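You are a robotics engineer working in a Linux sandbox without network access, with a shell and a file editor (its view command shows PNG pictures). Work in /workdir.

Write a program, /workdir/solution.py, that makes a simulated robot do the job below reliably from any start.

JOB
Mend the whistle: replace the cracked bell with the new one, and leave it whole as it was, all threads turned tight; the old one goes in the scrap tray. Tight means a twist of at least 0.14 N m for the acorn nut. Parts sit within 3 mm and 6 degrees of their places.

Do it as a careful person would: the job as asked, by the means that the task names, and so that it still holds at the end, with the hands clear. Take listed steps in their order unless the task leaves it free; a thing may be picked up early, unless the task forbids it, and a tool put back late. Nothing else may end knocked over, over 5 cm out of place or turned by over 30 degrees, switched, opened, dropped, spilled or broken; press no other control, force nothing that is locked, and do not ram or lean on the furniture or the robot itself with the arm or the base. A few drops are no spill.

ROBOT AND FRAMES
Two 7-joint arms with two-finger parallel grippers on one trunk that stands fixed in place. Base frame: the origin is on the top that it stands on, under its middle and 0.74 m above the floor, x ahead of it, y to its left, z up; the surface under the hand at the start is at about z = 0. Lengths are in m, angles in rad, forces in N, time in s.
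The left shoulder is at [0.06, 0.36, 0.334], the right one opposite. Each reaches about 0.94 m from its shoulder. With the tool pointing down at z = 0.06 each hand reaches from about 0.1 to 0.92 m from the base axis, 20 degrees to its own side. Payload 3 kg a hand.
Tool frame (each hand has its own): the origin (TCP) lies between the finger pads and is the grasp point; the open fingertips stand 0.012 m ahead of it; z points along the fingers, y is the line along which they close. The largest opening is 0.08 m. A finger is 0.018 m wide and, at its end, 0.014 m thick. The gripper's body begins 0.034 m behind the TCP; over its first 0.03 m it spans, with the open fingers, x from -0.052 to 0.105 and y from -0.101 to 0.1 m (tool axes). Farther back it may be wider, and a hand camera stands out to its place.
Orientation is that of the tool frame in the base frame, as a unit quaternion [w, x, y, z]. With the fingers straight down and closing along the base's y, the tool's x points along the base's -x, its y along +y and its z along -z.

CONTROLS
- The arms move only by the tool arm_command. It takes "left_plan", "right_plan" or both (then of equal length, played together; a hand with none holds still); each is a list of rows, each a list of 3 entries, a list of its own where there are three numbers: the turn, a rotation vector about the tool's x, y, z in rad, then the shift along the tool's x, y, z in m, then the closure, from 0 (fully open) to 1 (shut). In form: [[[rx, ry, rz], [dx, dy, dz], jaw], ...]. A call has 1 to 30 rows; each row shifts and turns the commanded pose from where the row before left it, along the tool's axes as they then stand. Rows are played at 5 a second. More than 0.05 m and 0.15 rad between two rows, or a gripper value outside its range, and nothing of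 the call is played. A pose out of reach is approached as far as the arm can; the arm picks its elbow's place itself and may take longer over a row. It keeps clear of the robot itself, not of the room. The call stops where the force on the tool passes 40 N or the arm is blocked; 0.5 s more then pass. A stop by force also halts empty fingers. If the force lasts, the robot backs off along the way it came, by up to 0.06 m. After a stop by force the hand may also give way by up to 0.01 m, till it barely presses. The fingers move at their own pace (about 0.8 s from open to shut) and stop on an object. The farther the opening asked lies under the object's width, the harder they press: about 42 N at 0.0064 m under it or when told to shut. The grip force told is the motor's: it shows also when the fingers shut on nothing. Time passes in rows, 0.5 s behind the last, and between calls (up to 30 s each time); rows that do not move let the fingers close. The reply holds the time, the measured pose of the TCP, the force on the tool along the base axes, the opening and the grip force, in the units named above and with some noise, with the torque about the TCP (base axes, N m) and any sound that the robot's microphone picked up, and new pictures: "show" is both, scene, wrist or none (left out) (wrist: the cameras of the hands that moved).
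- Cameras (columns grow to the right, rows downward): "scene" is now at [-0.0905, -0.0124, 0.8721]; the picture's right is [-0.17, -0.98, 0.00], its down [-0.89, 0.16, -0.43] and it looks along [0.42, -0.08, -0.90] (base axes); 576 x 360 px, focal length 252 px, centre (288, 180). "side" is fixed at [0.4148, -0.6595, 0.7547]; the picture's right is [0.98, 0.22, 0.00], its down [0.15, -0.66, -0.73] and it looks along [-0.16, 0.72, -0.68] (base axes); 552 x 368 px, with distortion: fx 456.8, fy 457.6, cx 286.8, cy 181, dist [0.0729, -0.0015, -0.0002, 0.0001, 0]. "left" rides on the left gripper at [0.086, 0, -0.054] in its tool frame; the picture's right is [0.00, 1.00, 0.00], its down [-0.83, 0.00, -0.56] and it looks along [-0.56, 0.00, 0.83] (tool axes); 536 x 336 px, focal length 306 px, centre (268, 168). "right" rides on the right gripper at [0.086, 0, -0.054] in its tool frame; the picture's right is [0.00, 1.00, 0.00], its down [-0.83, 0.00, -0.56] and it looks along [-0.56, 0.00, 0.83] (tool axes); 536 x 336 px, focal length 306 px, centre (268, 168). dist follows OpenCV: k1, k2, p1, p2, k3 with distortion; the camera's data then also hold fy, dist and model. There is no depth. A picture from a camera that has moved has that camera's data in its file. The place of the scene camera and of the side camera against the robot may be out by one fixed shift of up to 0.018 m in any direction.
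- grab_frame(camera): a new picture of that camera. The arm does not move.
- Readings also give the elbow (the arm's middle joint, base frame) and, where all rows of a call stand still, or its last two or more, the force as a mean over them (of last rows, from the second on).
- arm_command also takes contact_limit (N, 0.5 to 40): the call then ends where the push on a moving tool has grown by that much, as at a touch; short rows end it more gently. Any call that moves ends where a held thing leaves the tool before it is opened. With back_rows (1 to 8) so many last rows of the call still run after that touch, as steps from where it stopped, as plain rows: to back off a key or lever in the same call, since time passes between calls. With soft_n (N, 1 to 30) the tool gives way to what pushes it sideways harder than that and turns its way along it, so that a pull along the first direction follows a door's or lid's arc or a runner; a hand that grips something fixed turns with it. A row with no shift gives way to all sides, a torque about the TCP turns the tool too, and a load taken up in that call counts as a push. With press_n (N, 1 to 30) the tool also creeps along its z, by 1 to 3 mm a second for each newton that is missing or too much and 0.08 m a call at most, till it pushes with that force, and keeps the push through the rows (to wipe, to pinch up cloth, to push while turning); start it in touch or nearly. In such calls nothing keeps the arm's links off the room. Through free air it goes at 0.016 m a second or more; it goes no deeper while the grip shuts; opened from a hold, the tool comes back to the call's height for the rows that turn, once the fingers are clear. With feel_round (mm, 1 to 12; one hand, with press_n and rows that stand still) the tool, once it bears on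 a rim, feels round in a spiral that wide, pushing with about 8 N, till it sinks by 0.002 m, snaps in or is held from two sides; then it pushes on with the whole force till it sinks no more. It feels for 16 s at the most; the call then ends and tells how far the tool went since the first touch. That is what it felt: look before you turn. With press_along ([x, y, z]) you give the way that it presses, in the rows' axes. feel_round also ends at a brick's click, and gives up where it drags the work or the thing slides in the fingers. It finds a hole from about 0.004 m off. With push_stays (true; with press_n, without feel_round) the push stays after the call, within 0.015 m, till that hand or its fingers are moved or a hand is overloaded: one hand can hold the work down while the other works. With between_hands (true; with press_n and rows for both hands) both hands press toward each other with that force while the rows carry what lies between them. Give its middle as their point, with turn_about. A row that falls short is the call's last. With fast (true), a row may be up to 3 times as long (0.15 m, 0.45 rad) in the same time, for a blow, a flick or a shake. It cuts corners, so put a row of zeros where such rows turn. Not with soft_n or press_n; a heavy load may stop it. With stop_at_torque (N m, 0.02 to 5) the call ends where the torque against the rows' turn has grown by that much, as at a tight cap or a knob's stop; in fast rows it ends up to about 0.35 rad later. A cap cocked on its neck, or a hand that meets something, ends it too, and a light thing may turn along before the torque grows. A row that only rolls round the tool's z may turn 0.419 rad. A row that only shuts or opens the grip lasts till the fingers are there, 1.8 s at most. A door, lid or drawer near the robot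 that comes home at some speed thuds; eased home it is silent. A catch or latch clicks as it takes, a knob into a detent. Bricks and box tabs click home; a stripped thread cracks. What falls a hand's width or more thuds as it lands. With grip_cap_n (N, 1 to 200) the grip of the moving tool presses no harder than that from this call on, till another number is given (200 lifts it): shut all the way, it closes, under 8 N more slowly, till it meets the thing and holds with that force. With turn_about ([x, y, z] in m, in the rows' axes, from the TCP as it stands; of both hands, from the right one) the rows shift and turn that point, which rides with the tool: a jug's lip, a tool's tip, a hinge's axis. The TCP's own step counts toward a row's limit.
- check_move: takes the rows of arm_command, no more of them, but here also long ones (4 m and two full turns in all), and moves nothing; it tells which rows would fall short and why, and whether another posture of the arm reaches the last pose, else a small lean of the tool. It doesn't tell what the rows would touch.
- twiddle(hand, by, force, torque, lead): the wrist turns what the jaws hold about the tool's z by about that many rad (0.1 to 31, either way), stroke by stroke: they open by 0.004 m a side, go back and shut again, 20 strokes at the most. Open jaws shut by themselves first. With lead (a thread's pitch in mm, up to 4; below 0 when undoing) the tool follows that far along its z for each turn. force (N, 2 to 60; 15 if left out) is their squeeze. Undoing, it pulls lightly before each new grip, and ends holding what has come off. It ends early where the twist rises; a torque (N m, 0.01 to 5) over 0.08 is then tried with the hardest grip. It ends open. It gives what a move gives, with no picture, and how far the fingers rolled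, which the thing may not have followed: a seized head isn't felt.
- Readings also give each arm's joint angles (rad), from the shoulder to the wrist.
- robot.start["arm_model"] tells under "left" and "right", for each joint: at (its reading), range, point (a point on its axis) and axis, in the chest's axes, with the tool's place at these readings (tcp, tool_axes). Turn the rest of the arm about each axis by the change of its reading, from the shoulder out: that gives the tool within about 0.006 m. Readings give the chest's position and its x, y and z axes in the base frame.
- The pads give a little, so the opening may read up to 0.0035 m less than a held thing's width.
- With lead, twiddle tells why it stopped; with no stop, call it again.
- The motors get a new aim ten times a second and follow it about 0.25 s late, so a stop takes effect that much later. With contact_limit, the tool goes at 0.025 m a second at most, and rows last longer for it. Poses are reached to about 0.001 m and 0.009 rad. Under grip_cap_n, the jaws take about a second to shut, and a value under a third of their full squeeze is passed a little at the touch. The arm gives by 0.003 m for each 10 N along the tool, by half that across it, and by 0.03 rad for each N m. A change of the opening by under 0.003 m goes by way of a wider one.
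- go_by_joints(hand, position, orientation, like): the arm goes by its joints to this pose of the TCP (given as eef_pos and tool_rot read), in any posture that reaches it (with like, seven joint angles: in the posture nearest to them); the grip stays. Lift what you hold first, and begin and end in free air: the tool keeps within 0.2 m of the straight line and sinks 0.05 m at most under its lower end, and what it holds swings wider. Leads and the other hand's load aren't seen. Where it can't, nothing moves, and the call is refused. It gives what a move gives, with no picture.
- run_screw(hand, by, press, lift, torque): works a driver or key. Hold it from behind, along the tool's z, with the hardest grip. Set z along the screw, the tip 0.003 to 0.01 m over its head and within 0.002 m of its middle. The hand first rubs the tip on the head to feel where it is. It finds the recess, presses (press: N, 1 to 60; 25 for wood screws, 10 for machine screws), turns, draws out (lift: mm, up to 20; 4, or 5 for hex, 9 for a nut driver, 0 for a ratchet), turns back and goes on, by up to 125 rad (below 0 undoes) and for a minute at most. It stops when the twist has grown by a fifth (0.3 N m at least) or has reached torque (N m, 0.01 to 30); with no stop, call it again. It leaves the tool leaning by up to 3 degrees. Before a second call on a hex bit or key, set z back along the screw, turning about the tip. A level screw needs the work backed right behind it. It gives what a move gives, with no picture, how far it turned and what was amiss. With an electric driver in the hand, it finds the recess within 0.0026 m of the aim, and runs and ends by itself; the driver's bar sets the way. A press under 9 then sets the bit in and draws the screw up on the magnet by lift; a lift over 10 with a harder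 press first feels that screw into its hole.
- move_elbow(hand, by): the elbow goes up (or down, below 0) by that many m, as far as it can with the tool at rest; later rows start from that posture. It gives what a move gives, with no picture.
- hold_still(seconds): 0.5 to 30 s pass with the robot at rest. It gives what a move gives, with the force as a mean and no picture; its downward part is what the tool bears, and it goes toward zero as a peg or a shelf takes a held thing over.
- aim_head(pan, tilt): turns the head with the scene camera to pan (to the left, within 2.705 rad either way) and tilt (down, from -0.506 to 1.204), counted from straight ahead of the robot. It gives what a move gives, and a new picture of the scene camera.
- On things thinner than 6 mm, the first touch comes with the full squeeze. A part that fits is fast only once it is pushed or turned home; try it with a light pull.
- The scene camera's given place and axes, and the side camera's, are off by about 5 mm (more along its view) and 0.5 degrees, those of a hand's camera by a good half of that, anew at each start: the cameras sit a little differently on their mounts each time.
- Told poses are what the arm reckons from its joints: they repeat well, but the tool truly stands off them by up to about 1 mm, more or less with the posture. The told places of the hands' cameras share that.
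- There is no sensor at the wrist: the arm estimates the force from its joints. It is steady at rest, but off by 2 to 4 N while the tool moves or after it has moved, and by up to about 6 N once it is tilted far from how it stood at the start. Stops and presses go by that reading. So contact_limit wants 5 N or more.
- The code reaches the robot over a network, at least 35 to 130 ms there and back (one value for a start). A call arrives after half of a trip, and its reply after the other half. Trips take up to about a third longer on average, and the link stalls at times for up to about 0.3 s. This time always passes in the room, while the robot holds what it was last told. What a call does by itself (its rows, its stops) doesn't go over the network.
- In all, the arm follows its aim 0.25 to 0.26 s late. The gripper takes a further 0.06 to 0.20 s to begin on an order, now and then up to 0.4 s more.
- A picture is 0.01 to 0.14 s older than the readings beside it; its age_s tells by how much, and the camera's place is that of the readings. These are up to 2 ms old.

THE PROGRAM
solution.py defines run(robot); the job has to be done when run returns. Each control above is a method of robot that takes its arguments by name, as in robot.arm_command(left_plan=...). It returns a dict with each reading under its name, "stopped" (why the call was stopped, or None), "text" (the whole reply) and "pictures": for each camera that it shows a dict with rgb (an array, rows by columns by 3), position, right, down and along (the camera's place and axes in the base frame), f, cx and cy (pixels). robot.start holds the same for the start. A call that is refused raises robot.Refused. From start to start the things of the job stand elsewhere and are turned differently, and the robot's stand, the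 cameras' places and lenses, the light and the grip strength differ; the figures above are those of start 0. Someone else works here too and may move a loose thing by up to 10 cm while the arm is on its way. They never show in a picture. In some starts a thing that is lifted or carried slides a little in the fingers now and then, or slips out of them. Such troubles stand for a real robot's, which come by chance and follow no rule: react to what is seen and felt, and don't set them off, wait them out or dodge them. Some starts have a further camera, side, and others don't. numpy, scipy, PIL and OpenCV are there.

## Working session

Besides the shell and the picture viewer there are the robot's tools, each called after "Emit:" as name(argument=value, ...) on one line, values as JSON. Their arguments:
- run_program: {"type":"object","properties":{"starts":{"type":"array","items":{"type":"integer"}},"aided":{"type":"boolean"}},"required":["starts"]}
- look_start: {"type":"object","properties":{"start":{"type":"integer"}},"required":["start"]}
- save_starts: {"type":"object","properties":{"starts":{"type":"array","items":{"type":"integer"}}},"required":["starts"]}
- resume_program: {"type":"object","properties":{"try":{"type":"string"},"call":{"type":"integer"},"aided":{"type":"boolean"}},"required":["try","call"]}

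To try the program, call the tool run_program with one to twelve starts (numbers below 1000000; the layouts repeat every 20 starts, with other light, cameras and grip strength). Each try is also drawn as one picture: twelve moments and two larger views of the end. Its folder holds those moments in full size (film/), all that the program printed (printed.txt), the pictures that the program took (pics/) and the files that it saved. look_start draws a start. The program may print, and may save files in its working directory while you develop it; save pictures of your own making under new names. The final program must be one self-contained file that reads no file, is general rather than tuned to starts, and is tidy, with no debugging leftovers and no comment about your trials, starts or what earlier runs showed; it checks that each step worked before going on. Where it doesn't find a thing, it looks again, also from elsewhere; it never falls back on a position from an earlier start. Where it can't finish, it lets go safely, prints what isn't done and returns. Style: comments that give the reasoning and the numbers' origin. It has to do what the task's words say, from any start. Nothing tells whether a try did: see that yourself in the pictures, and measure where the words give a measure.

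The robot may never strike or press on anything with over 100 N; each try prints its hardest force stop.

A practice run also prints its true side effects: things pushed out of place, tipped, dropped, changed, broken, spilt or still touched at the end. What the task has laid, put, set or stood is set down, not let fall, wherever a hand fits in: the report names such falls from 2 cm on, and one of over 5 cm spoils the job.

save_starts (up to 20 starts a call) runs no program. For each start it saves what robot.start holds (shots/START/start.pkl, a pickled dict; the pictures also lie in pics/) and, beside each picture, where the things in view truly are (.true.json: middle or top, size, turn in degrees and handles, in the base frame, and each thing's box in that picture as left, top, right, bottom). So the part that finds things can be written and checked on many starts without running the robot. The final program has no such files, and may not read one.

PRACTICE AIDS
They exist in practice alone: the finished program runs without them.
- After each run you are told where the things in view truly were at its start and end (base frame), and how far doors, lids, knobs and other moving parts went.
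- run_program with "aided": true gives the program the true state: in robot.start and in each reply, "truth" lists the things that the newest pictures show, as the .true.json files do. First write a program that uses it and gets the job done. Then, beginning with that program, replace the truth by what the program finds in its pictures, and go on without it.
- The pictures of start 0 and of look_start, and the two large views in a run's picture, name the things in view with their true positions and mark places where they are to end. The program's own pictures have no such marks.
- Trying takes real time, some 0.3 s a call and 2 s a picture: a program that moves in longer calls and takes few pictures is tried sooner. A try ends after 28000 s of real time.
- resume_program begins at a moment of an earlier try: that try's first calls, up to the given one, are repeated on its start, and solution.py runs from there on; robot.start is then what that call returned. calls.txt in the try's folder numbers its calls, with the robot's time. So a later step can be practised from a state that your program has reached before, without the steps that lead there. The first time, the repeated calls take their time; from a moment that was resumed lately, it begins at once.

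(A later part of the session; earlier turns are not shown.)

```bash
cd /workdir && cat mk.sh && cat src/a_vision.py
```

```text
#!/bin/bash
cd /workdir; cat src/a_vision.py src/b_hand.py src/c_job.py > final.py; cat final.py "$@" > solution.py; python3 -m pyflakes final.py 2>/dev/null; python3 -c "import ast;ast.parse(open('solution.py').read())"
"""Mend the whistle: swap its cracked bell for the new one.

The whistle is a stack on an upright stem: bell, lock collar, acorn nut. The
nut is unscrewed and laid aside with the collar, the cracked bell is stood in
the scrap tray, and the stack is built again with the new bell.

Everything is found in the pictures of the hand cameras, by fitting the things'
outlines to the edges in them. Sizes are those of the things themselves, as
measured in close pictures from several sides. Lengths are in m and angles in
rad, but the profiles are in mm.
"""
from collections import namedtuple
from contextlib import suppress
from functools import lru_cache
from operator import itemgetter

import cv2
import numpy as np
from scipy.spatial.transform import Rotation

EYE = np.eye(3)
UP = EYE[2]
DOWN = np.diag([-1.0, 1.0, -1.0])  # the tool's axes with the fingers straight down

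Pose = namedtuple('Pose', 'pos rot')
# A pose that the hand might take round something of that width, and what it is meant for.
Option = namedtuple('Option', 'cost tool width purpose', defaults=[None])
first = itemgetter(0)


# ------------------------------------------------------------------ geometry

def turn(vector):
    return Rotation.from_rotvec(vector).as_matrix()


def rotvec(rot):
    return Rotation.from_matrix(rot).as_rotvec()


def unit(vectors):
    return vectors / np.linalg.norm(vectors, axis=-1, keepdims=True)


def facing(yaw, lean=0.0):
    """The tool pointing down, turned about the vertical and leant toward its camera."""
    return turn(UP * yaw) @ turn([0, lean, 0]) @ DOWN


def yaw_of(rot):
    """How far the tool is turned about the vertical, by the line along which its fingers close."""
    return np.arctan2(-rot[0, 1], rot[1, 1])


def tilt(rot):
    """The angle between a frame's z and the vertical."""
    return np.arccos(np.clip(rot[2, 2], -1, 1))


def between(a, b):
    """The angle between two frames."""
    return np.linalg.norm(rotvec(a.T @ b))


def righting(axis, lean=0.0):
    """The least turn that makes an axis point up, or lean by so much."""
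    about = unit(np.cross(axis, UP) + [0, 1e-9, 0])
    return turn(about * (np.arccos(np.clip(axis[2], -1, 1)) - lean))


def attitudes(leans, step):
    """Frames whose z leans by each of these angles, in directions about `step` apart."""
    return [turn(UP * heading) @ turn([0, lean, 0]) for lean in leans
            for heading in np.linspace(0, 2 * np.pi, 1 + int(2 * np.pi * np.sin(lean) / step), endpoint=False)]


def apart(a, b):
    """The distance of two points as seen from above."""
    return np.linalg.norm((a - b)[..., :2], axis=-1)


def span(half, step):
    """Values from -half to half, zero among them."""
    return np.arange(-round(half / step), round(half / step) + 1) * step


def grid(*axes):
    return np.stack(np.meshgrid(*axes, indexing='ij'), -1).reshape(-1, len(axes))


def level_shifts(half, step):
    return grid(span(half, step), span(half, step), [0.0])


def ring(radius, height, count):
    angles = np.linspace(0, 2 * np.pi, count, endpoint=False)
    return np.c_[radius * np.cos(angles), radius * np.sin(angles), np.full(count, height)]


def block(low, high, gap):
    """Points on the faces of a box."""
    points = grid(*(np.linspace(a, b, int((b - a) / gap) + 2) for a, b in zip(low, high)))
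    return points[np.any((points == low) | (points == high), axis=1)]


def placed(points, pose):
    return pose.pos + points @ pose.rot.T


# -------------------------------------------------------------------- shapes

class Turned:
    """A lathe-turned solid, given by the corners (radius, height) of its profile.

    A corner marked 'edge' shows as a line even inside the silhouette. One marked
    'blank' only hides things: the real shape is not round there, or never seen.
    """
    CELL = 0.0002  # the grain of the section that sight lines are tested against

    def __init__(self, *profile):
        self.corners = np.array([corner[:2] for corner in profile], float) / 1000
        self.marks = [corner[2] if len(corner) > 2 else None for corner in profile]
        self.radius, self.height = self.corners.max(0)
        cells = np.round(self.corners / self.CELL).astype(np.int32) + [0, 2]
        section = np.zeros(cells.max(0)[::-1] + 3, np.uint8)
        cv2.fillPoly(section, [cells], 1)
        # Shrunk by a cell, so that no surface hides itself.
        self.section = cv2.erode(section, np.ones((3, 3), np.uint8)) > 0
        self.surface = np.vstack([ring(r, z, 1 + int(2 * np.pi * r / 0.001))
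                                  for a, b in zip(self.corners, self.corners[1:])
                                  for r, z in np.linspace(a, b, 2 + int(np.linalg.norm(b - a) / 0.001))])

    def reach(self, way):
        """How far it extends from its foot in a direction, given in its own axes."""
        return np.max(self.corners @ [np.hypot(way[0], way[1]), way[2]])

    def outline(self, eye, gap):
        """Points about `gap` apart on the edges seen from `eye`, and their tangents."""
        radii, heights = self.corners.T
        sides = np.diff(self.corners, axis=0)
        bearing = np.arctan2(eye[1], eye[0])
        # Side k faces the eye where swing[k] * cos(angle - bearing) > level[k].
        swing = sides[:, 1] * np.hypot(eye[0], eye[1])
        level = sides[:, 1] * radii[:-1] - sides[:, 0] * (heights[:-1] - eye[2])
        points, tangents = [], []
        for k in range(1, len(radii) - 1):
            if self.marks[k] == 'blank':
                continue
            a = np.linspace(0, 2 * np.pi, max(16, int(2 * np.pi * radii[k] / gap)), endpoint=False)
            below, above = (swing[j] * np.cos(a - bearing) > level[j] for j in (k - 1, k))
            a = a[below | above if self.marks[k] == 'edge' else below ^ above]
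            points.append(np.c_[radii[k] * np.cos(a), radii[k] * np.sin(a), np.full(len(a), heights[k])])
            tangents.append(np.c_[-np.sin(a), np.cos(a), 0 * a])
            if abs(level[k]) < abs(swing[k]) and self.marks[k + 1] != 'blank':
                n = max(1, int(np.linalg.norm(sides[k]) / gap))
                r, z = (self.corners[k] + np.outer((np.arange(n) + 0.5) / n, sides[k])).T
                for a in bearing + np.arccos(level[k] / swing[k]) * np.array([-1, 1]):
                    points.append(np.c_[r * np.cos(a), r * np.sin(a), z])
                    tangents.append(np.tile(unit(sides[k][[0, 0, 1]] * [np.cos(a), np.sin(a), 1]), (n, 1)))
        return np.vstack(points), np.vstack(tangents)

    def hides(self, points, eye):
        """Which of the points lie behind this solid."""
        way = unit(eye - points)
        size = np.hypot(self.radius, self.height / 2)
        nearest = np.sum((UP * self.height / 2 - points) * way, 1)
        start = np.maximum(nearest - size, 0.0003)
        steps = start[:, None] + np.outer(np.maximum(nearest + size - start, 0), np.linspace(0, 1, 48) ** 1.5)
        x, y, z = np.moveaxis(points[:, None] + steps[..., None] * way[:, None], -1, 0) / self.CELL
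        rows = np.clip(np.round(z) + 2, 0, self.section.shape[0] - 1).astype(int)
        columns = np.minimum(np.round(np.hypot(x, y)), self.section.shape[1] - 1).astype(int)
        return self.section[rows, columns].any(1)


class Frame:
    """A rectangle as seen from above. It may slope up along its x, or be sunk inside a rim."""
    height = 0.0

    def __init__(self, half_x, half_y, corner=0.0, slope=0.0, depth=0.0):
        self.half, self.corner, self.slope = np.array([half_x, half_y]), corner, slope
        self.plane = np.array([[1, 0, slope], [0, 1, 0]])
        flat = grid(span(half_x, 0.001), span(half_y, 0.001))
        self.surface = flat @ self.plane - np.outer(np.all(np.abs(flat) < self.half - 0.006, axis=1), UP * depth)

    def outline(self, eye, gap):
        """Points on the four sides without the rounded corners, and their tangents."""
        points, tangents = [], []
        for along, across in ((0, 1), (1, 0)):
            steps = span(self.half[along] - self.corner, 3 * gap)
            for side in (-1, 1):
                points.append(np.outer(steps, self.plane[along]) + side * self.half[across] * self.plane[across])
                tangents.append(np.tile(unit(self.plane[along]), (len(steps), 1)))
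        return np.vstack(points), np.vstack(tangents)

    def hides(self, points, eye):
        """Which of the points lie behind the rectangle."""
        over, eye_over = (p[..., 2] - self.slope * p[..., 0] for p in (points, eye))
        cuts = points + (eye - points) * (over / (over - eye_over))[:, None]
        return (over * np.sign(eye_over) < -0.001) & np.all(np.abs(cuts[:, :2]) < self.half, axis=1)

    def beyond(self, pose, point):
        """How far a point lies outside the rectangle (below 0: inside)."""
        return np.max(np.abs((point - pose.pos) @ pose.rot)[..., :2] - self.half, axis=-1)


BODY = Turned((0, 0), (47.7, 0), (47.7, 11.5), (44.5, 13.5), (13, 13.5, 'blank'), (13, 52, 'blank'),
              (21, 66, 'blank'), (21, 70), (6.8, 70, 'edge'), (6.8, 128, 'edge'), (4, 128),
              (4, 150.4, 'edge'), (0, 150.4))
BELL = Turned((19, 0), (20.9, 0), (20.9, 50), (19.8, 53, 'edge'), (4.1, 54, 'edge'),
              (4.1, 50, 'blank'), (19, 50, 'blank'))
COLLAR = Turned((5.2, 0), (12, 0), (12, 8, 'edge'), (11.4, 9), (5.2, 9, 'edge'), (5.2, 0))
NUT = Turned((0, 0), (10.9, 0), (10.9, 9.3), (8.5, 10.5), (9.2, 15), (8.4, 20), (5.9, 25),
             (3.1, 28.5), (1, 30), (0, 30))
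LEVER = ring(0.043, 0.065, 72)  # where the knob of the whistle's lever may be
BOARD_TOP, TRAY_FLOOR, TRAY_RIM, LEAFLET_MIDDLE = 0.009, 0.013, 0.037, 0.133  # heights over the table
BOARD = Frame(0.100, 0.240)
TRAY = Frame(0.065, 0.055, corner=0.012, depth=TRAY_RIM - TRAY_FLOOR)
LEAFLET = Frame(0.096, 0.210, slope=LEAFLET_MIDDLE / 0.096)


class Terrain:
    """The height of things over the table, as a map seen from above."""
    CELL = 0.002
    CORNER, SIZE = np.array([-0.3, -0.9]), np.array([600, 900])

    def __init__(self, points):
        self.maps = {0: np.zeros(self.SIZE, np.float32)}
        np.maximum.at(self.maps[0], self.cells(points), points[:, 2])

    def cells(self, points):
        cells = np.clip((points[..., :2] - self.CORNER) / self.CELL, 0, self.SIZE - 1).astype(int)
        return cells[..., 0], cells[..., 1]

    def height(self, points, margin=0):
        """The greatest height within a margin round each point."""
        if margin not in self.maps:
            width = 2 * round(margin / self.CELL) + 1
            self.maps[margin] = cv2.dilate(self.maps[0], cv2.getStructuringElement(cv2.MORPH_ELLIPSE, (width, width)))
        return self.maps[margin][self.cells(points)]

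    def under(self, points):
        """The points, brought down on what lies under them."""
        return points * [1, 1, 0] + UP * self.height(points)[..., None]


# -------------------------------------------------------------------- vision
# A model is a list of (shape, height of its foot on the model's axis).

class View:
    """A hand camera's picture, with that hand's fingers in it."""
    # Pad and finger as boxes in the tool's axes, y counted from the pad's face.
    FINGER = np.array([[[-0.011, 0.0005, -0.013], [0.011, 0.019, 0.014]],
                       [[-0.013, 0.005, -0.060], [0.013, 0.034, -0.004]]])

    def __init__(self, picture, tool, opening, mount):
        self.tool, self.opening = tool, opening
        axes = np.array([picture[key] for key in ('right', 'down', 'along')], float).T
        self.told = Pose(np.array(picture['position'], float), Rotation.from_matrix(axes).as_matrix())
        self.remount(mount)
        focal = np.array([picture['f'], picture.get('fy') or picture['f']], float)
        self.focal, self.centre = focal, np.array([picture['cx'], picture['cy']]) - 0.5
        rgb = np.ascontiguousarray(picture['rgb'])
        if picture.get('dist') is not None:
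            lens = np.array([[focal[0], 0, self.centre[0]], [0, focal[1], self.centre[1]], [0, 0, 1]])
            rgb = cv2.undistort(rgb, lens, np.array(picture['dist'], float))
        # Colour counts for more than brightness, since shadows make edges too.
        lab = cv2.cvtColor(rgb.astype(np.float32) / 255, cv2.COLOR_RGB2Lab) * np.float32([1, 1.5, 1.5])
        self.lab = cv2.GaussianBlur(lab, (0, 0), 0.7)
        # The edge direction at each pixel as a doubled angle: of size 1 on a clear edge,
        # and near 0 where the slope is under 1.5 a pixel, the grain of the picture.
        dx, dy = (cv2.Sobel(self.lab, cv2.CV_32F, k, 1 - k) / 8 for k in (1, 0))
        xx, yy, xy = (cv2.GaussianBlur(np.sum(a * b, 2), (0, 0), 1.0) for a, b in ((dx, dx), (dy, dy), (dx, dy)))
        self.direction = (xx - yy + 2j * xy) / (xx + yy + 1.5 ** 2)

    def remount(self, mount):
        """Correct the camera's told pose by a shift and a turn in its own axes."""
        self.mount = mount
        self.eye = self.told.pos + self.told.rot @ mount[:3]
        self.axes = self.told.rot @ turn(mount[3:])

    def project(self, points):
        seen = (points - self.eye) @ self.axes
        return seen[..., :2] / np.maximum(seen[..., 2:], 1e-3) * self.focal + self.centre

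    def inside(self, pixels):
        return np.all((pixels > 2) & (pixels < np.array(self.lab.shape[1::-1]) - 3), axis=-1)

    def behind_fingers(self, points):
        start = (self.eye - self.tool.pos) @ self.tool.rot
        way = (points - self.eye) @ self.tool.rot + 1e-12
        hidden = np.zeros(len(points), bool)
        for mirror in np.array([[1, 1, 1], [1, -1, 1]]):
            for box in self.FINGER + [0, self.opening / 2, 0]:
                cuts = (box[:, None] - start * mirror) / (way * mirror)
                hidden |= cuts.min(0).max(1) < np.minimum(cuts.max(0).min(1), 1)
        return hidden

    def unhidden(self, points, things):
        """Which points no thing (model, pose) stands in front of."""
        clear = np.ones(len(points), bool)
        for model, (pos, rot) in things:
            for shape, foot in model:
                base = pos + rot[:, 2] * foot
                clear[clear] = ~shape.hides((points[clear] - base) @ rot, (self.eye - base) @ rot)
        return clear

    def shows(self, points, others):
        return self.inside(self.project(points)) & ~self.behind_fingers(points) & self.unhidden(points, others)

    def redness(self, points):
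        """Lab's a at the points' pixels: about 0 on grey, 50 and more on red."""
        pixels = np.float32(self.project(points))[None]
        return cv2.remap(self.lab, pixels, None, cv2.INTER_LINEAR)[0, :, 1] / 1.5

    def outline(self, model, pose, others=()):
        """The model's visible edge points, their normals in the picture, and their share of all."""
        eye = (self.eye - pose.pos) @ pose.rot
        points, tangents = [], []
        for shape, foot in model:
            gap = 2.5 * np.linalg.norm(eye - UP * (foot + shape.height / 2)) / self.focal[0]  # 2.5 px
            found = shape.outline(eye - UP * foot, gap)
            points.append(pose.pos + (found[0] + UP * foot) @ pose.rot.T)
            tangents.append(found[1] @ pose.rot.T)
        points, tangents = np.vstack(points), np.vstack(tangents)
        front = self.unhidden(points, [(model, pose)])
        points, tangents = points[front], tangents[front]
        seen = self.shows(points, others)
        points, tangents = points[seen], tangents[seen]
        along = unit(self.project(points + 1e-4 * tangents) - self.project(points) + 1e-12)
        return points, along[:, ::-1] * [1, -1], len(points) / max(len(seen), 1)

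    def scan(self, model, pose, shifts, others=()):
        """How well the picture's edges run along the outline at each shift: 1 at best, 0 by chance."""
        points, normals, share = self.outline(model, pose, others)
        if len(points) < 12:
            return np.zeros(len(shifts))
        few = slice(None, None, len(points) // 120 + 1)
        pixels = self.project(points[few] + shifts[:, None])
        inside = self.inside(pixels)
        columns, rows = np.moveaxis(np.round(pixels * inside[..., None]).astype(int), -1, 0)
        agreement = (self.direction[rows, columns] * (normals[few] @ [1, -1j]) ** 2).real
        return np.mean(agreement * inside, 1) * min(1, share / 0.6)  # a scrap of outline fits anywhere

    def edges(self, pixels, normals, reach):
        """The offset along each normal to the likeliest edge within reach, and its weight (0 to 1)."""
        steps = np.arange(-reach - 1, reach + 1.1, 0.5)
        across = pixels[:, None] + steps[:, None] * normals[:, None]
        along = normals[:, None, ::-1] * [1, -1]
        line = np.mean([cv2.remap(self.lab, np.float32(across + k * along), None, cv2.INTER_LINEAR,
                                  borderMode=cv2.BORDER_REPLICATE) for k in (-1, 0, 1)], axis=0)
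        slope = np.linalg.norm(line[:, 2:] - line[:, :-2], axis=2)
        before, here, after, steps = slope[:, :-2], slope[:, 1:-1], slope[:, 2:], steps[2:-2]
        merit = ((here >= before) & (here > after)) * np.sqrt(here) * np.exp(-0.5 * (steps / reach) ** 2)
        best = np.arange(len(pixels)), merit.argmax(1)
        vertex = 0.25 * (before - after)[best] / np.minimum((before + after - 2 * here)[best], -1e-6)
        strength = here[best] * (merit[best] > 0)
        return np.clip(steps[best[1]] + vertex, -reach, reach), strength ** 2 / (strength ** 2 + 2.5 ** 2)


# How far a fit may shift a thing along its own x, y, z and turn it about them; 0 holds that fixed.
STANDING = (0.005, 0.005, 0, 0, 0, 0)
STANDING_TURNED = (0.005, 0.005, 0, 0, 0, 0.1)
LEANING = (0.005, 0.005, 0, 0.002, 0.002, 0)
RISING = (0, 0.0005, 0.003, 0, 0, 0)
FREE = (0.003, 0.003, 0.003, 0.1, 0.1, 0)
FIXED = (0, 0, 0, 0, 0, 0)
MOUNT = (0.003, 0.003, 0.003, 0.006, 0.006, 0.006)  # the stated error of a hand camera's mount


def fit(views, model, pose, slack, others=(), mount_slack=FIXED, reaches=(4, 3, 2, 2, 2)):
    """Pull the outline onto the pictures' edges by robust least squares.

    Returns the pose, and the share of the outline that then lies within a pixel of an edge.
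    With mount_slack the views' common mount is fitted too.
    """
    slack = np.r_[slack, mount_slack]
    free = np.flatnonzero(slack)
    change, mount = np.zeros(12), views[0].mount

    def apply(view, change):
        view.remount(mount + change[6:])
        return Pose(pose.pos + pose.rot @ change[:3], pose.rot @ turn(change[3:6]))

    for reach in reaches:
        slopes, found, shares = [], [], []
        for view in views:
            now = apply(view, change)
            points, normals, share = view.outline(model, now, others)
            if len(points) < 8:
                return pose, 0.0
            pixels, own = view.project(points), (points - now.pos) @ now.rot
            columns = []
            for k in free:
                pos, rot = apply(view, change + 1e-5 * np.eye(12)[k])
                columns.append(np.sum((view.project(pos + own @ rot.T) - pixels) * normals, 1) / 1e-5)
            slopes.append(np.transpose(columns))
            found.append(view.edges(pixels, normals, reach))
            shares.append(share)
        slopes, (offsets, weights) = np.vstack(slopes), np.hstack(found)
        step, prior = np.zeros(len(free)), 1 / slack[free] ** 2
        for scale in np.geomspace(reach, max(0.5, reach / 5), 5):
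            # Neighbouring points err alike, so four of them count as one.
            w = weights / (1 + ((offsets - slopes @ step) / scale) ** 2) ** 2 / 4
            step = np.linalg.solve(slopes.T * w @ slopes + np.diag(prior),
                                   slopes.T @ (w * offsets) - prior * change[free])
        change[free] += step
    quality = np.mean(weights * (np.abs(offsets - slopes @ step) < 1)) * min(1, np.mean(shares) / 0.4)
    return [apply(view, change) for view in views][0], float(quality)


def best_scan(view, model, poses, shifts, others=()):
    """The best of the poses, each tried at every shift: (score, pose)."""
    tried = []
    for pose in poses:
        scores = view.scan(model, pose, shifts, others)
        tried.append((scores.max(), Pose(pose.pos + shifts[scores.argmax()], pose.rot)))
    return max(tried, key=first)


def locate(view, model, poses, shifts, slack, others=()):
    """Scan, then fit: (pose, quality)."""
    return fit([view], model, best_scan(view, model, poses, shifts, others)[1], slack, others)
```

```bash
cd /workdir && cat src/b_hand.py && cat dev/probe.py && cat dev/sum.py && cat dev/vw.py
```

```text
# ---------------------------------------------------------------------- arms

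TRAVEL = 0.245  # TCP height at which a carried bell passes 2 cm over the whistle
TOUCH = 7       # N; the force reading strays by up to 4 N while the arm moves
HOLD = 22       # N; ample for parts of under 200 g, and light enough to let go cleanly
HARDEST = 200   # N; lifts the cap on the grip
GAP = 0.014     # by which the fingers open wider than a part: several times the error of seeing it


class Trouble(Exception):
    """A step has not worked; it may be tried again."""


class NoWay(Trouble):
    """No pose of the hand for a step is both clear and within reach."""


class Hand:
    """One arm. Rows count from the commanded pose, so that is kept here as `aim`."""

    def __init__(self, robot, name):
        self.robot, self.name = robot, name
        self.side = 1 if name == 'left' else -1
        self.shoulder = np.array([0.06, 0.36 * self.side, 0.334])
        # Reaching across to the middle, the wrist has as far to turn either way from this yaw.
        self.middle = -0.8 * self.side
        # A place ahead of its own base and well over the leaflet, from which all ways are open.
        self.gate = np.array([0.45, 0.42 * self.side, 0.40])
        self.reading = robot.start
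        self.aim = self.pose
        self.closure = 0.0
        self.mount = None  # the camera's correction, once it has been measured
        self.load = None   # the part in the fingers
        self.hold = None   # its pose in the tool's axes

    @property
    def pose(self):
        quaternion = np.roll(self.reading[self.name + '_tool_rot'], -1)
        return Pose(np.array(self.reading[self.name + '_eef_pos']), Rotation.from_quat(quaternion).as_matrix())

    @property
    def yaw(self):
        return yaw_of(self.aim.rot)

    @property
    def opening(self):
        return self.reading[self.name + '_grip_width']

    @property
    def load_pose(self):
        pos, rot = self.pose
        return Pose(pos + rot @ self.hold.pos, rot @ self.hold.rot)

    @load_pose.setter
    def load_pose(self, pose):
        pos, rot = self.pose
        self.hold = Pose(rot.T @ (pose.pos - pos), rot.T @ pose.rot)

    @property
    def holds_straight(self):
        """Whether the held part stands in line with the fingers, as it must to go on the stem."""
        return tilt(DOWN @ self.hold.rot) < 0.25

    def rows(self, poses):
        return [[rotvec(a.rot.T @ b.rot).tolist(), (a.rot.T @ (b.pos - a.pos)).tolist(), self.closure]
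                for a, b in zip([self.aim, *poses], poses)]

    def reaches(self, poses):
        try:
            return self.robot.check_move(**{self.name + '_plan': self.rows(poses)})['text'].startswith('every')
        except self.robot.Refused:
            return False

    def follow(self, poses, **options):
        """Play one row for each pose. Returns why the arm stopped early, or None."""
        for k in range(0, len(poses), 30):
            piece = poses[k:k + 30]
            self.reading = self.robot.arm_command(**{self.name + '_plan': self.rows(piece)}, **options)
            stopped = self.reading['stopped']
            self.aim = self.pose if stopped else piece[-1]
            if self.load and self.opening < 0.015:  # no part is under 18 mm across, the stem is 14 at most
                part, self.load = self.load, None
                part.lose(self.pose.pos)
                raise Trouble(f'the {part.name} slipped out of the fingers')
            if stopped:
                return stopped
        return None

    def move(self, pos, rot=None, step=0.03, **options):
        """Go in a straight line. Returns why the arm stopped early, or None."""
        start, goal = self.aim, Pose(pos, self.aim.rot if rot is None else rot)
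        swing = rotvec(start.rot.T @ goal.rot)
        n = int(max(np.linalg.norm(goal.pos - start.pos) / step, np.linalg.norm(swing) / 0.14)) + 1
        return self.follow([Pose(start.pos + (goal.pos - start.pos) * k / n, start.rot @ turn(swing * k / n))
                            for k in range(1, n + 1)], **options)

    def go(self, pos, rot=None, within=0.003, **options):
        """Move and make sure of arriving: the arm can fall short without a stop."""
        rot = self.aim.rot if rot is None else rot
        for _ in range(3):
            stopped = self.move(pos, rot, **options)
            miss, twist = np.linalg.norm(self.pose.pos - pos), between(self.pose.rot, rot)
            if not stopped and miss < within and twist < max(0.008, 10 * within):
                return
            self.aim = self.pose  # so the next move adds just what is missing
            if stopped and 'contact_limit' not in options:
                break
        if miss > 0.003 or twist > 0.05:
            raise Trouble(f'the {self.name} hand stopped {miss * 1000:.0f} mm short of its aim')
        self.aim = Pose(pos, rot)

    def settle(self, pos, rot=None):
        self.go(pos, rot, within=0.0004)

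    def travel(self, pos, rot):
        """Go up clear of everything, across, and straight down to a pose."""
        if apart(self.aim.pos, pos) > 0.02 or between(self.aim.rot, rot) > 0.2:
            if self.aim.pos[2] < TRAVEL - 0.002:
                self.go(np.r_[self.aim.pos[:2], TRAVEL])
            if abs(self.aim.pos[1]) > 0.7:
                self.go(self.gate, DOWN, step=0.04)
            over = np.r_[pos[:2], max(TRAVEL, pos[2])]
            if between(self.aim.rot, rot) > 2:  # the short way round may pass the wrist's stop
                self.go((self.aim.pos + over) / 2, facing(self.middle))
            self.go(over, rot)
        if pos[2] < TRAVEL - 0.04:
            self.go(pos, rot, contact_limit=TOUCH + 3)
        else:
            self.go(pos, rot)

    def park(self):
        """Stretch out to the side, so that the elbow too is out of the other arm's way."""
        self.travel(self.gate, DOWN)
        self.go(np.array([0.30, 0.88 * self.side, 0.40]), facing(self.side), step=0.04)

    def open(self, width=0.08):
        self.load = None
        self.closure = float(max(0, 1 - width / 0.08))
        self.follow([self.aim])

    def shut(self, force):
        self.closure = 1.0
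        self.follow([self.aim], grip_cap_n=force)

    def look(self):
        """A picture after a row of rest, since pictures are older than their readings."""
        self.follow([self.aim], show='wrist')
        mount = np.zeros(6) if self.mount is None else self.mount
        return View(self.reading['pictures'][self.name], self.pose, self.opening, mount)

    def screw(self, axis, angle, sink=0.0, step=0.3, **options):
        """Turn clockwise about an upright axis while going down by `sink`."""
        if tilt(self.aim.rot @ DOWN) > 1e-6 or apart(self.aim.pos, axis) > 1e-6:
            step = min(step, 0.14)  # only a pure roll may take longer rows
        n = int(abs(angle) / step) + 1
        pos, rot = self.aim
        turns = [(turn(-UP * angle * k / n), sink * k / n) for k in range(1, n + 1)]
        return self.follow([Pose(axis + by @ (pos - axis) - UP * down, by @ rot) for by, down in turns], **options)


@lru_cache(maxsize=None)
def hand_points(width):
    """Points on the hand in the tool's axes, its fingers open round something of that width."""
    outer = (width + GAP) / 2
    finger = np.vstack([block((-0.009, width / 2, -0.012), (0.009, outer + 0.016, 0.012), 0.004),
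                        block((-0.011, outer, -0.034), (0.011, outer + 0.028, -0.012), 0.006)])
    # The stated sizes with a mm to spare.
    palm = block((-0.053, -0.102, -0.110), (0.053, 0.102, -0.033), 0.009)
    camera = block((0.053, -0.026, -0.090), (0.106, 0.026, -0.033), 0.009)
    wrist = block((-0.070, -0.070, -0.300), (0.070, 0.070, -0.110), 0.025)
    return np.vstack([finger, finger * [1, -1, 1], palm, camera, wrist])


# ======== development probe (not part of the program)
import sys,pickle,traceback
np.set_printoptions(precision=1,suppress=True,linewidth=200)
_LOG=open('dbg.txt','w');_J=[None];_T={};_V=[];_R=[None];_Q=[0]
def _p(*a): print('%.0f'%(_R[0]['t'] if _R[0] else 0),*a,file=_LOG,flush=True)
_NAMES={id(BODY):'whistle body',id(COLLAR):'lock collar',id(NUT):'acorn nut',id(BELL):'bell',id(BOARD):'whistle board',id(TRAY):'scrap tray',id(LEAFLET):'leaflet'}
_fit=fit
def fit(views,model,pose,slack,*a,**k):
    r=_fit(views,model,pose,slack,*a,**k)
    if _Q[0]: return r
    f=sys._getframe(1);f=f.f_back if f.f_code.co_name=='locate' else f
    s,z=model[0];n=_NAMES[id(s)];c=r[0].pos+r[0].rot[:,2]*(z+s.height/2)+(np.array([0,-.001,0]) if s is BODY else 0)
    ts=[t for m,t in _T.items() if n in m];e=''
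    if ts: t=min(ts,key=lambda t:np.linalg.norm(c-t['centre']));e='err %s tilt %.0f/%s'%((c-t['centre'])*1e3,np.degrees(tilt(r[0].rot)),t['tilt'])
    _p('   fit #%d'%(len(_V)-1),f.f_code.co_name,n,'q %.2f'%r[1],c*1e3,e);return r
_follow=Hand.follow
def follow(s,poses,**o):
    try: return _follow(s,poses,**o)
    finally:
        r=_R[0]=s.reading;_T.update({t['name']:t for t in r.get('truth',[]) if 'centre' in t})
        snd=[l for l in r['text'].split('\n') if any(w in l.lower() for w in('sound','hear','thud','crack','click')) and 'truth' not in l and 'cracked bell' not in l]
        if r['stopped'] or snd: _p('   stop',s.pose.pos*1e3,(r['stopped'] or '')[:60],snd,'F',r[s.name+'_force'])
Hand.follow=follow
_look=Hand.look
def look(s):
    v=_look(s);_V.append(dict(tag=sys._getframe(1).f_code.co_name,hand=s.name,pic=s.reading['pictures'][s.name],truth=s.reading.get('truth'),pos=s.pose.pos,rot=s.pose.rot,width=s.opening,mount=v.mount));return v
Hand.look=look
def _trace(name):
    f=getattr(Job,name)
    def g(s,*a,**k):
        _p(name,*[x.name for x in a if isinstance(x,Part)],s.hand.name if s.hand else '')
        try: r=f(s,*a,**k)
        except Trouble as t: _p('  !',name,t);raise
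        if name=='wind_back' and _T: _p('  rise %.2f'%(r*1e3),'rel',(_T['acorn nut']['yaw']-_T['whistle body']['yaw']+180)%360-180,'body',_T['whistle body']['yaw']+90,(s.whistle.pos-s.home)[:2]*1e3)
        if name in('take',): _p('  hold',s.hand.hold.pos*1e3,s.hand.opening,s.hand.reading[s.hand.name+'_finger_force'])
        if name in('comes_free','catch_thread','inspect','has_followed'): _p('  ->',r,s.hand.reading[s.hand.name+'_force'])
        return r
    setattr(Job,name,g)
for _n in('survey','find','calibrate','check_stem','pick_from_stem','pick_loose','take','set_down','thread_on','catch_thread','comes_free','wind_back','tighten','unscrew','recover','let_go','inspect','has_followed','look_over','put_on','put_away','finish'): _trace(_n)
_plan=Job.plan
def plan(s,part,options):
    o=_plan(s,part,options);_p('  plan',sys._getframe(1).f_code.co_name,'cost %.1f'%o.cost,o.tool.pos*1e3,'yaw %.0f lean %.0f'%(np.degrees(yaw_of(o.tool.rot)),np.degrees(np.arcsin(-o.tool.rot[2,0]))),o.purpose[2] if o.purpose else '');return o
Job.plan=plan
_sl=Job.see_loose
def see_loose(s,views,part,poses,*a):
    _Q[0]=1;r=_sl(s,views,part,poses,*a);_Q[0]=0;c=part.middle(r[0]);t=_T.get(part.name)
    _p('   fit #%d'%(len(_V)-1),sys._getframe(1).f_code.co_name,part.name,'q %.2f'%r[1],c*1e3,'err %s tilt %.0f/%s'%((c-t['centre'])*1e3,np.degrees(tilt(r[0].rot)),t['tilt']) if t else '')
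    _V[-1]['state']=dict(part=part.name,stack=[p.name for p in s.stack],lever=s.lever,**{k:getattr(s,k) and tuple(getattr(s,k)) for k in('whistle','board','tray','leaflet')},parts={p.name:p.pose and tuple(p.pose) for p in s.parts});return r
Job.see_loose=see_loose
_screw=Hand.screw
def screw(s,axis,angle,*a,**k):
    r=_screw(s,axis,angle,*a,**k)
    e=rotvec(s.pose.rot.T@s.aim.rot);d=(s.pose.pos-s.aim.pos)*1e3
    if np.linalg.norm(e)>0.03 or np.linalg.norm(d)>2.2: _p('  short stroke',np.degrees(e),d,s.reading[s.name+'_joint angles'])
    return r
Hand.screw=screw;_TW=True
_run=run
def run(robot):
    try: _run(robot)
    except Exception: traceback.print_exc(file=sys.stdout)
    finally: pickle.dump(_V,open('log.pkl','wb'))
import sys,glob,re,numpy as np,collections
# summary of a batch: events, then the lowest qualities and largest errors by kind of fit
Q=collections.defaultdict(list)
for f in sorted(glob.glob(f'/workdir/runs/{sys.argv[1]}_*/dbg.txt')):
    L=open(f).read().split('\n');n=f.split('/')[-2];r=[l for l in L if ' rise ' in l]
    print(n,'grip',next((l.split()[-1] for l in L if ' hold ' in l),''),'left' if any('calibrate left' in l for l in L) else '','short',sum('short stroke' in l for l in L),'|',' ; '.join(' '.join(l.split()[2:7:2]) for l in r[-5:]),r[-1][r[-1].index('['):] if r else '')
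    for l in L:
        if '  ! ' in l and 'recover' not in l or ('stop' in l and "[] F" not in l and 'stopped ' not in l) : print('    ',l[:130])
        m=re.match(r'\d+ +fit #(\d+) (\w+) (.*) q (\S+) \[.*?\] err \[(.*)\]',l)
        if m:
            e=np.array(m[5].split(),float);Q[m[2],m[3]].append((float(m[4]),np.hypot(*e[:2]),e[2],n[4:]+'#'+m[1]))
if len(sys.argv)>2:
  for k,v in sorted(Q.items()):
    good=sorted(x for x in v if x[1]<3);bad=sorted((x for x in v if x[1]>=3),reverse=True)
    print(*k,len(good),'low',[(x[0],x[3]) for x in good[:2]],'maxerr',max([(round(float(x[1]),1),x[3]) for x in good],default=''),'| off',[(x[0],int(x[1]),x[3]) for x in bad[:2]])
import sys;sys.path[:0]=['/workdir/dev','/workdir']
import glob,pickle,cv2,numpy as np
from final import *
np.set_printoptions(precision=2,suppress=True,linewidth=200)
def load(d): return pickle.load(open(sorted(glob.glob(f'/workdir/runs/*{d}/log.pkl'))[-1],'rb'))
def view(e,m=None): return View(e['pic'],Pose(e['pos'],e['rot']),e['width'],e['mount'] if m is None else m)
def draw(e,things=(),box=None,sc=3):
    v=view(e);x0,y0,x1,y1=box or (0,0,536,336)
    im=cv2.resize(e['pic']['rgb'][y0:y1,x0:x1,::-1].copy(),None,fx=sc,fy=sc,interpolation=cv2.INTER_CUBIC if sc>1 else cv2.INTER_AREA)
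    for k,(m,p) in enumerate(things):
        for q in v.project(v.outline(m,p,[t for j,t in enumerate(things) if j!=k])[0]): cv2.circle(im,tuple(np.round(((q-[x0,y0]+0.5)*sc-0.5)*16).astype(int)),12,(255,0,255) if k==0 else (255,255,0),-1,cv2.LINE_AA,4)
    return im
def sheet(ims,cols=4,out='/tmp/a.png'):
    h=max(i.shape[0] for i in ims);w=max(i.shape[1] for i in ims);ims=[np.pad(i,((0,h-i.shape[0]+2),(0,w-i.shape[1]+2),(0,0))) for i in ims]
    while len(ims)%cols: ims.append(ims[0]*0)
    cv2.imwrite(out,np.vstack([np.hstack(ims[i:i+cols]) for i in range(0,len(ims),cols)]))
def truth(e): return {t['name']:t for t in e['truth'] if 'centre' in t}
if __name__=='__main__':
    L=load(sys.argv[1]);sc=float(sys.argv[2]);ims=[]
    for k in sys.argv[3:]:
        im=draw(L[int(k)],sc=sc);cv2.putText(im,'#%s %s'%(k,L[int(k)]['tag']),(3,12),0,.45,(0,255,255),1);ims.append(im)
    sheet(ims,min(len(ims),max(1,int(1700/536/sc))))
```

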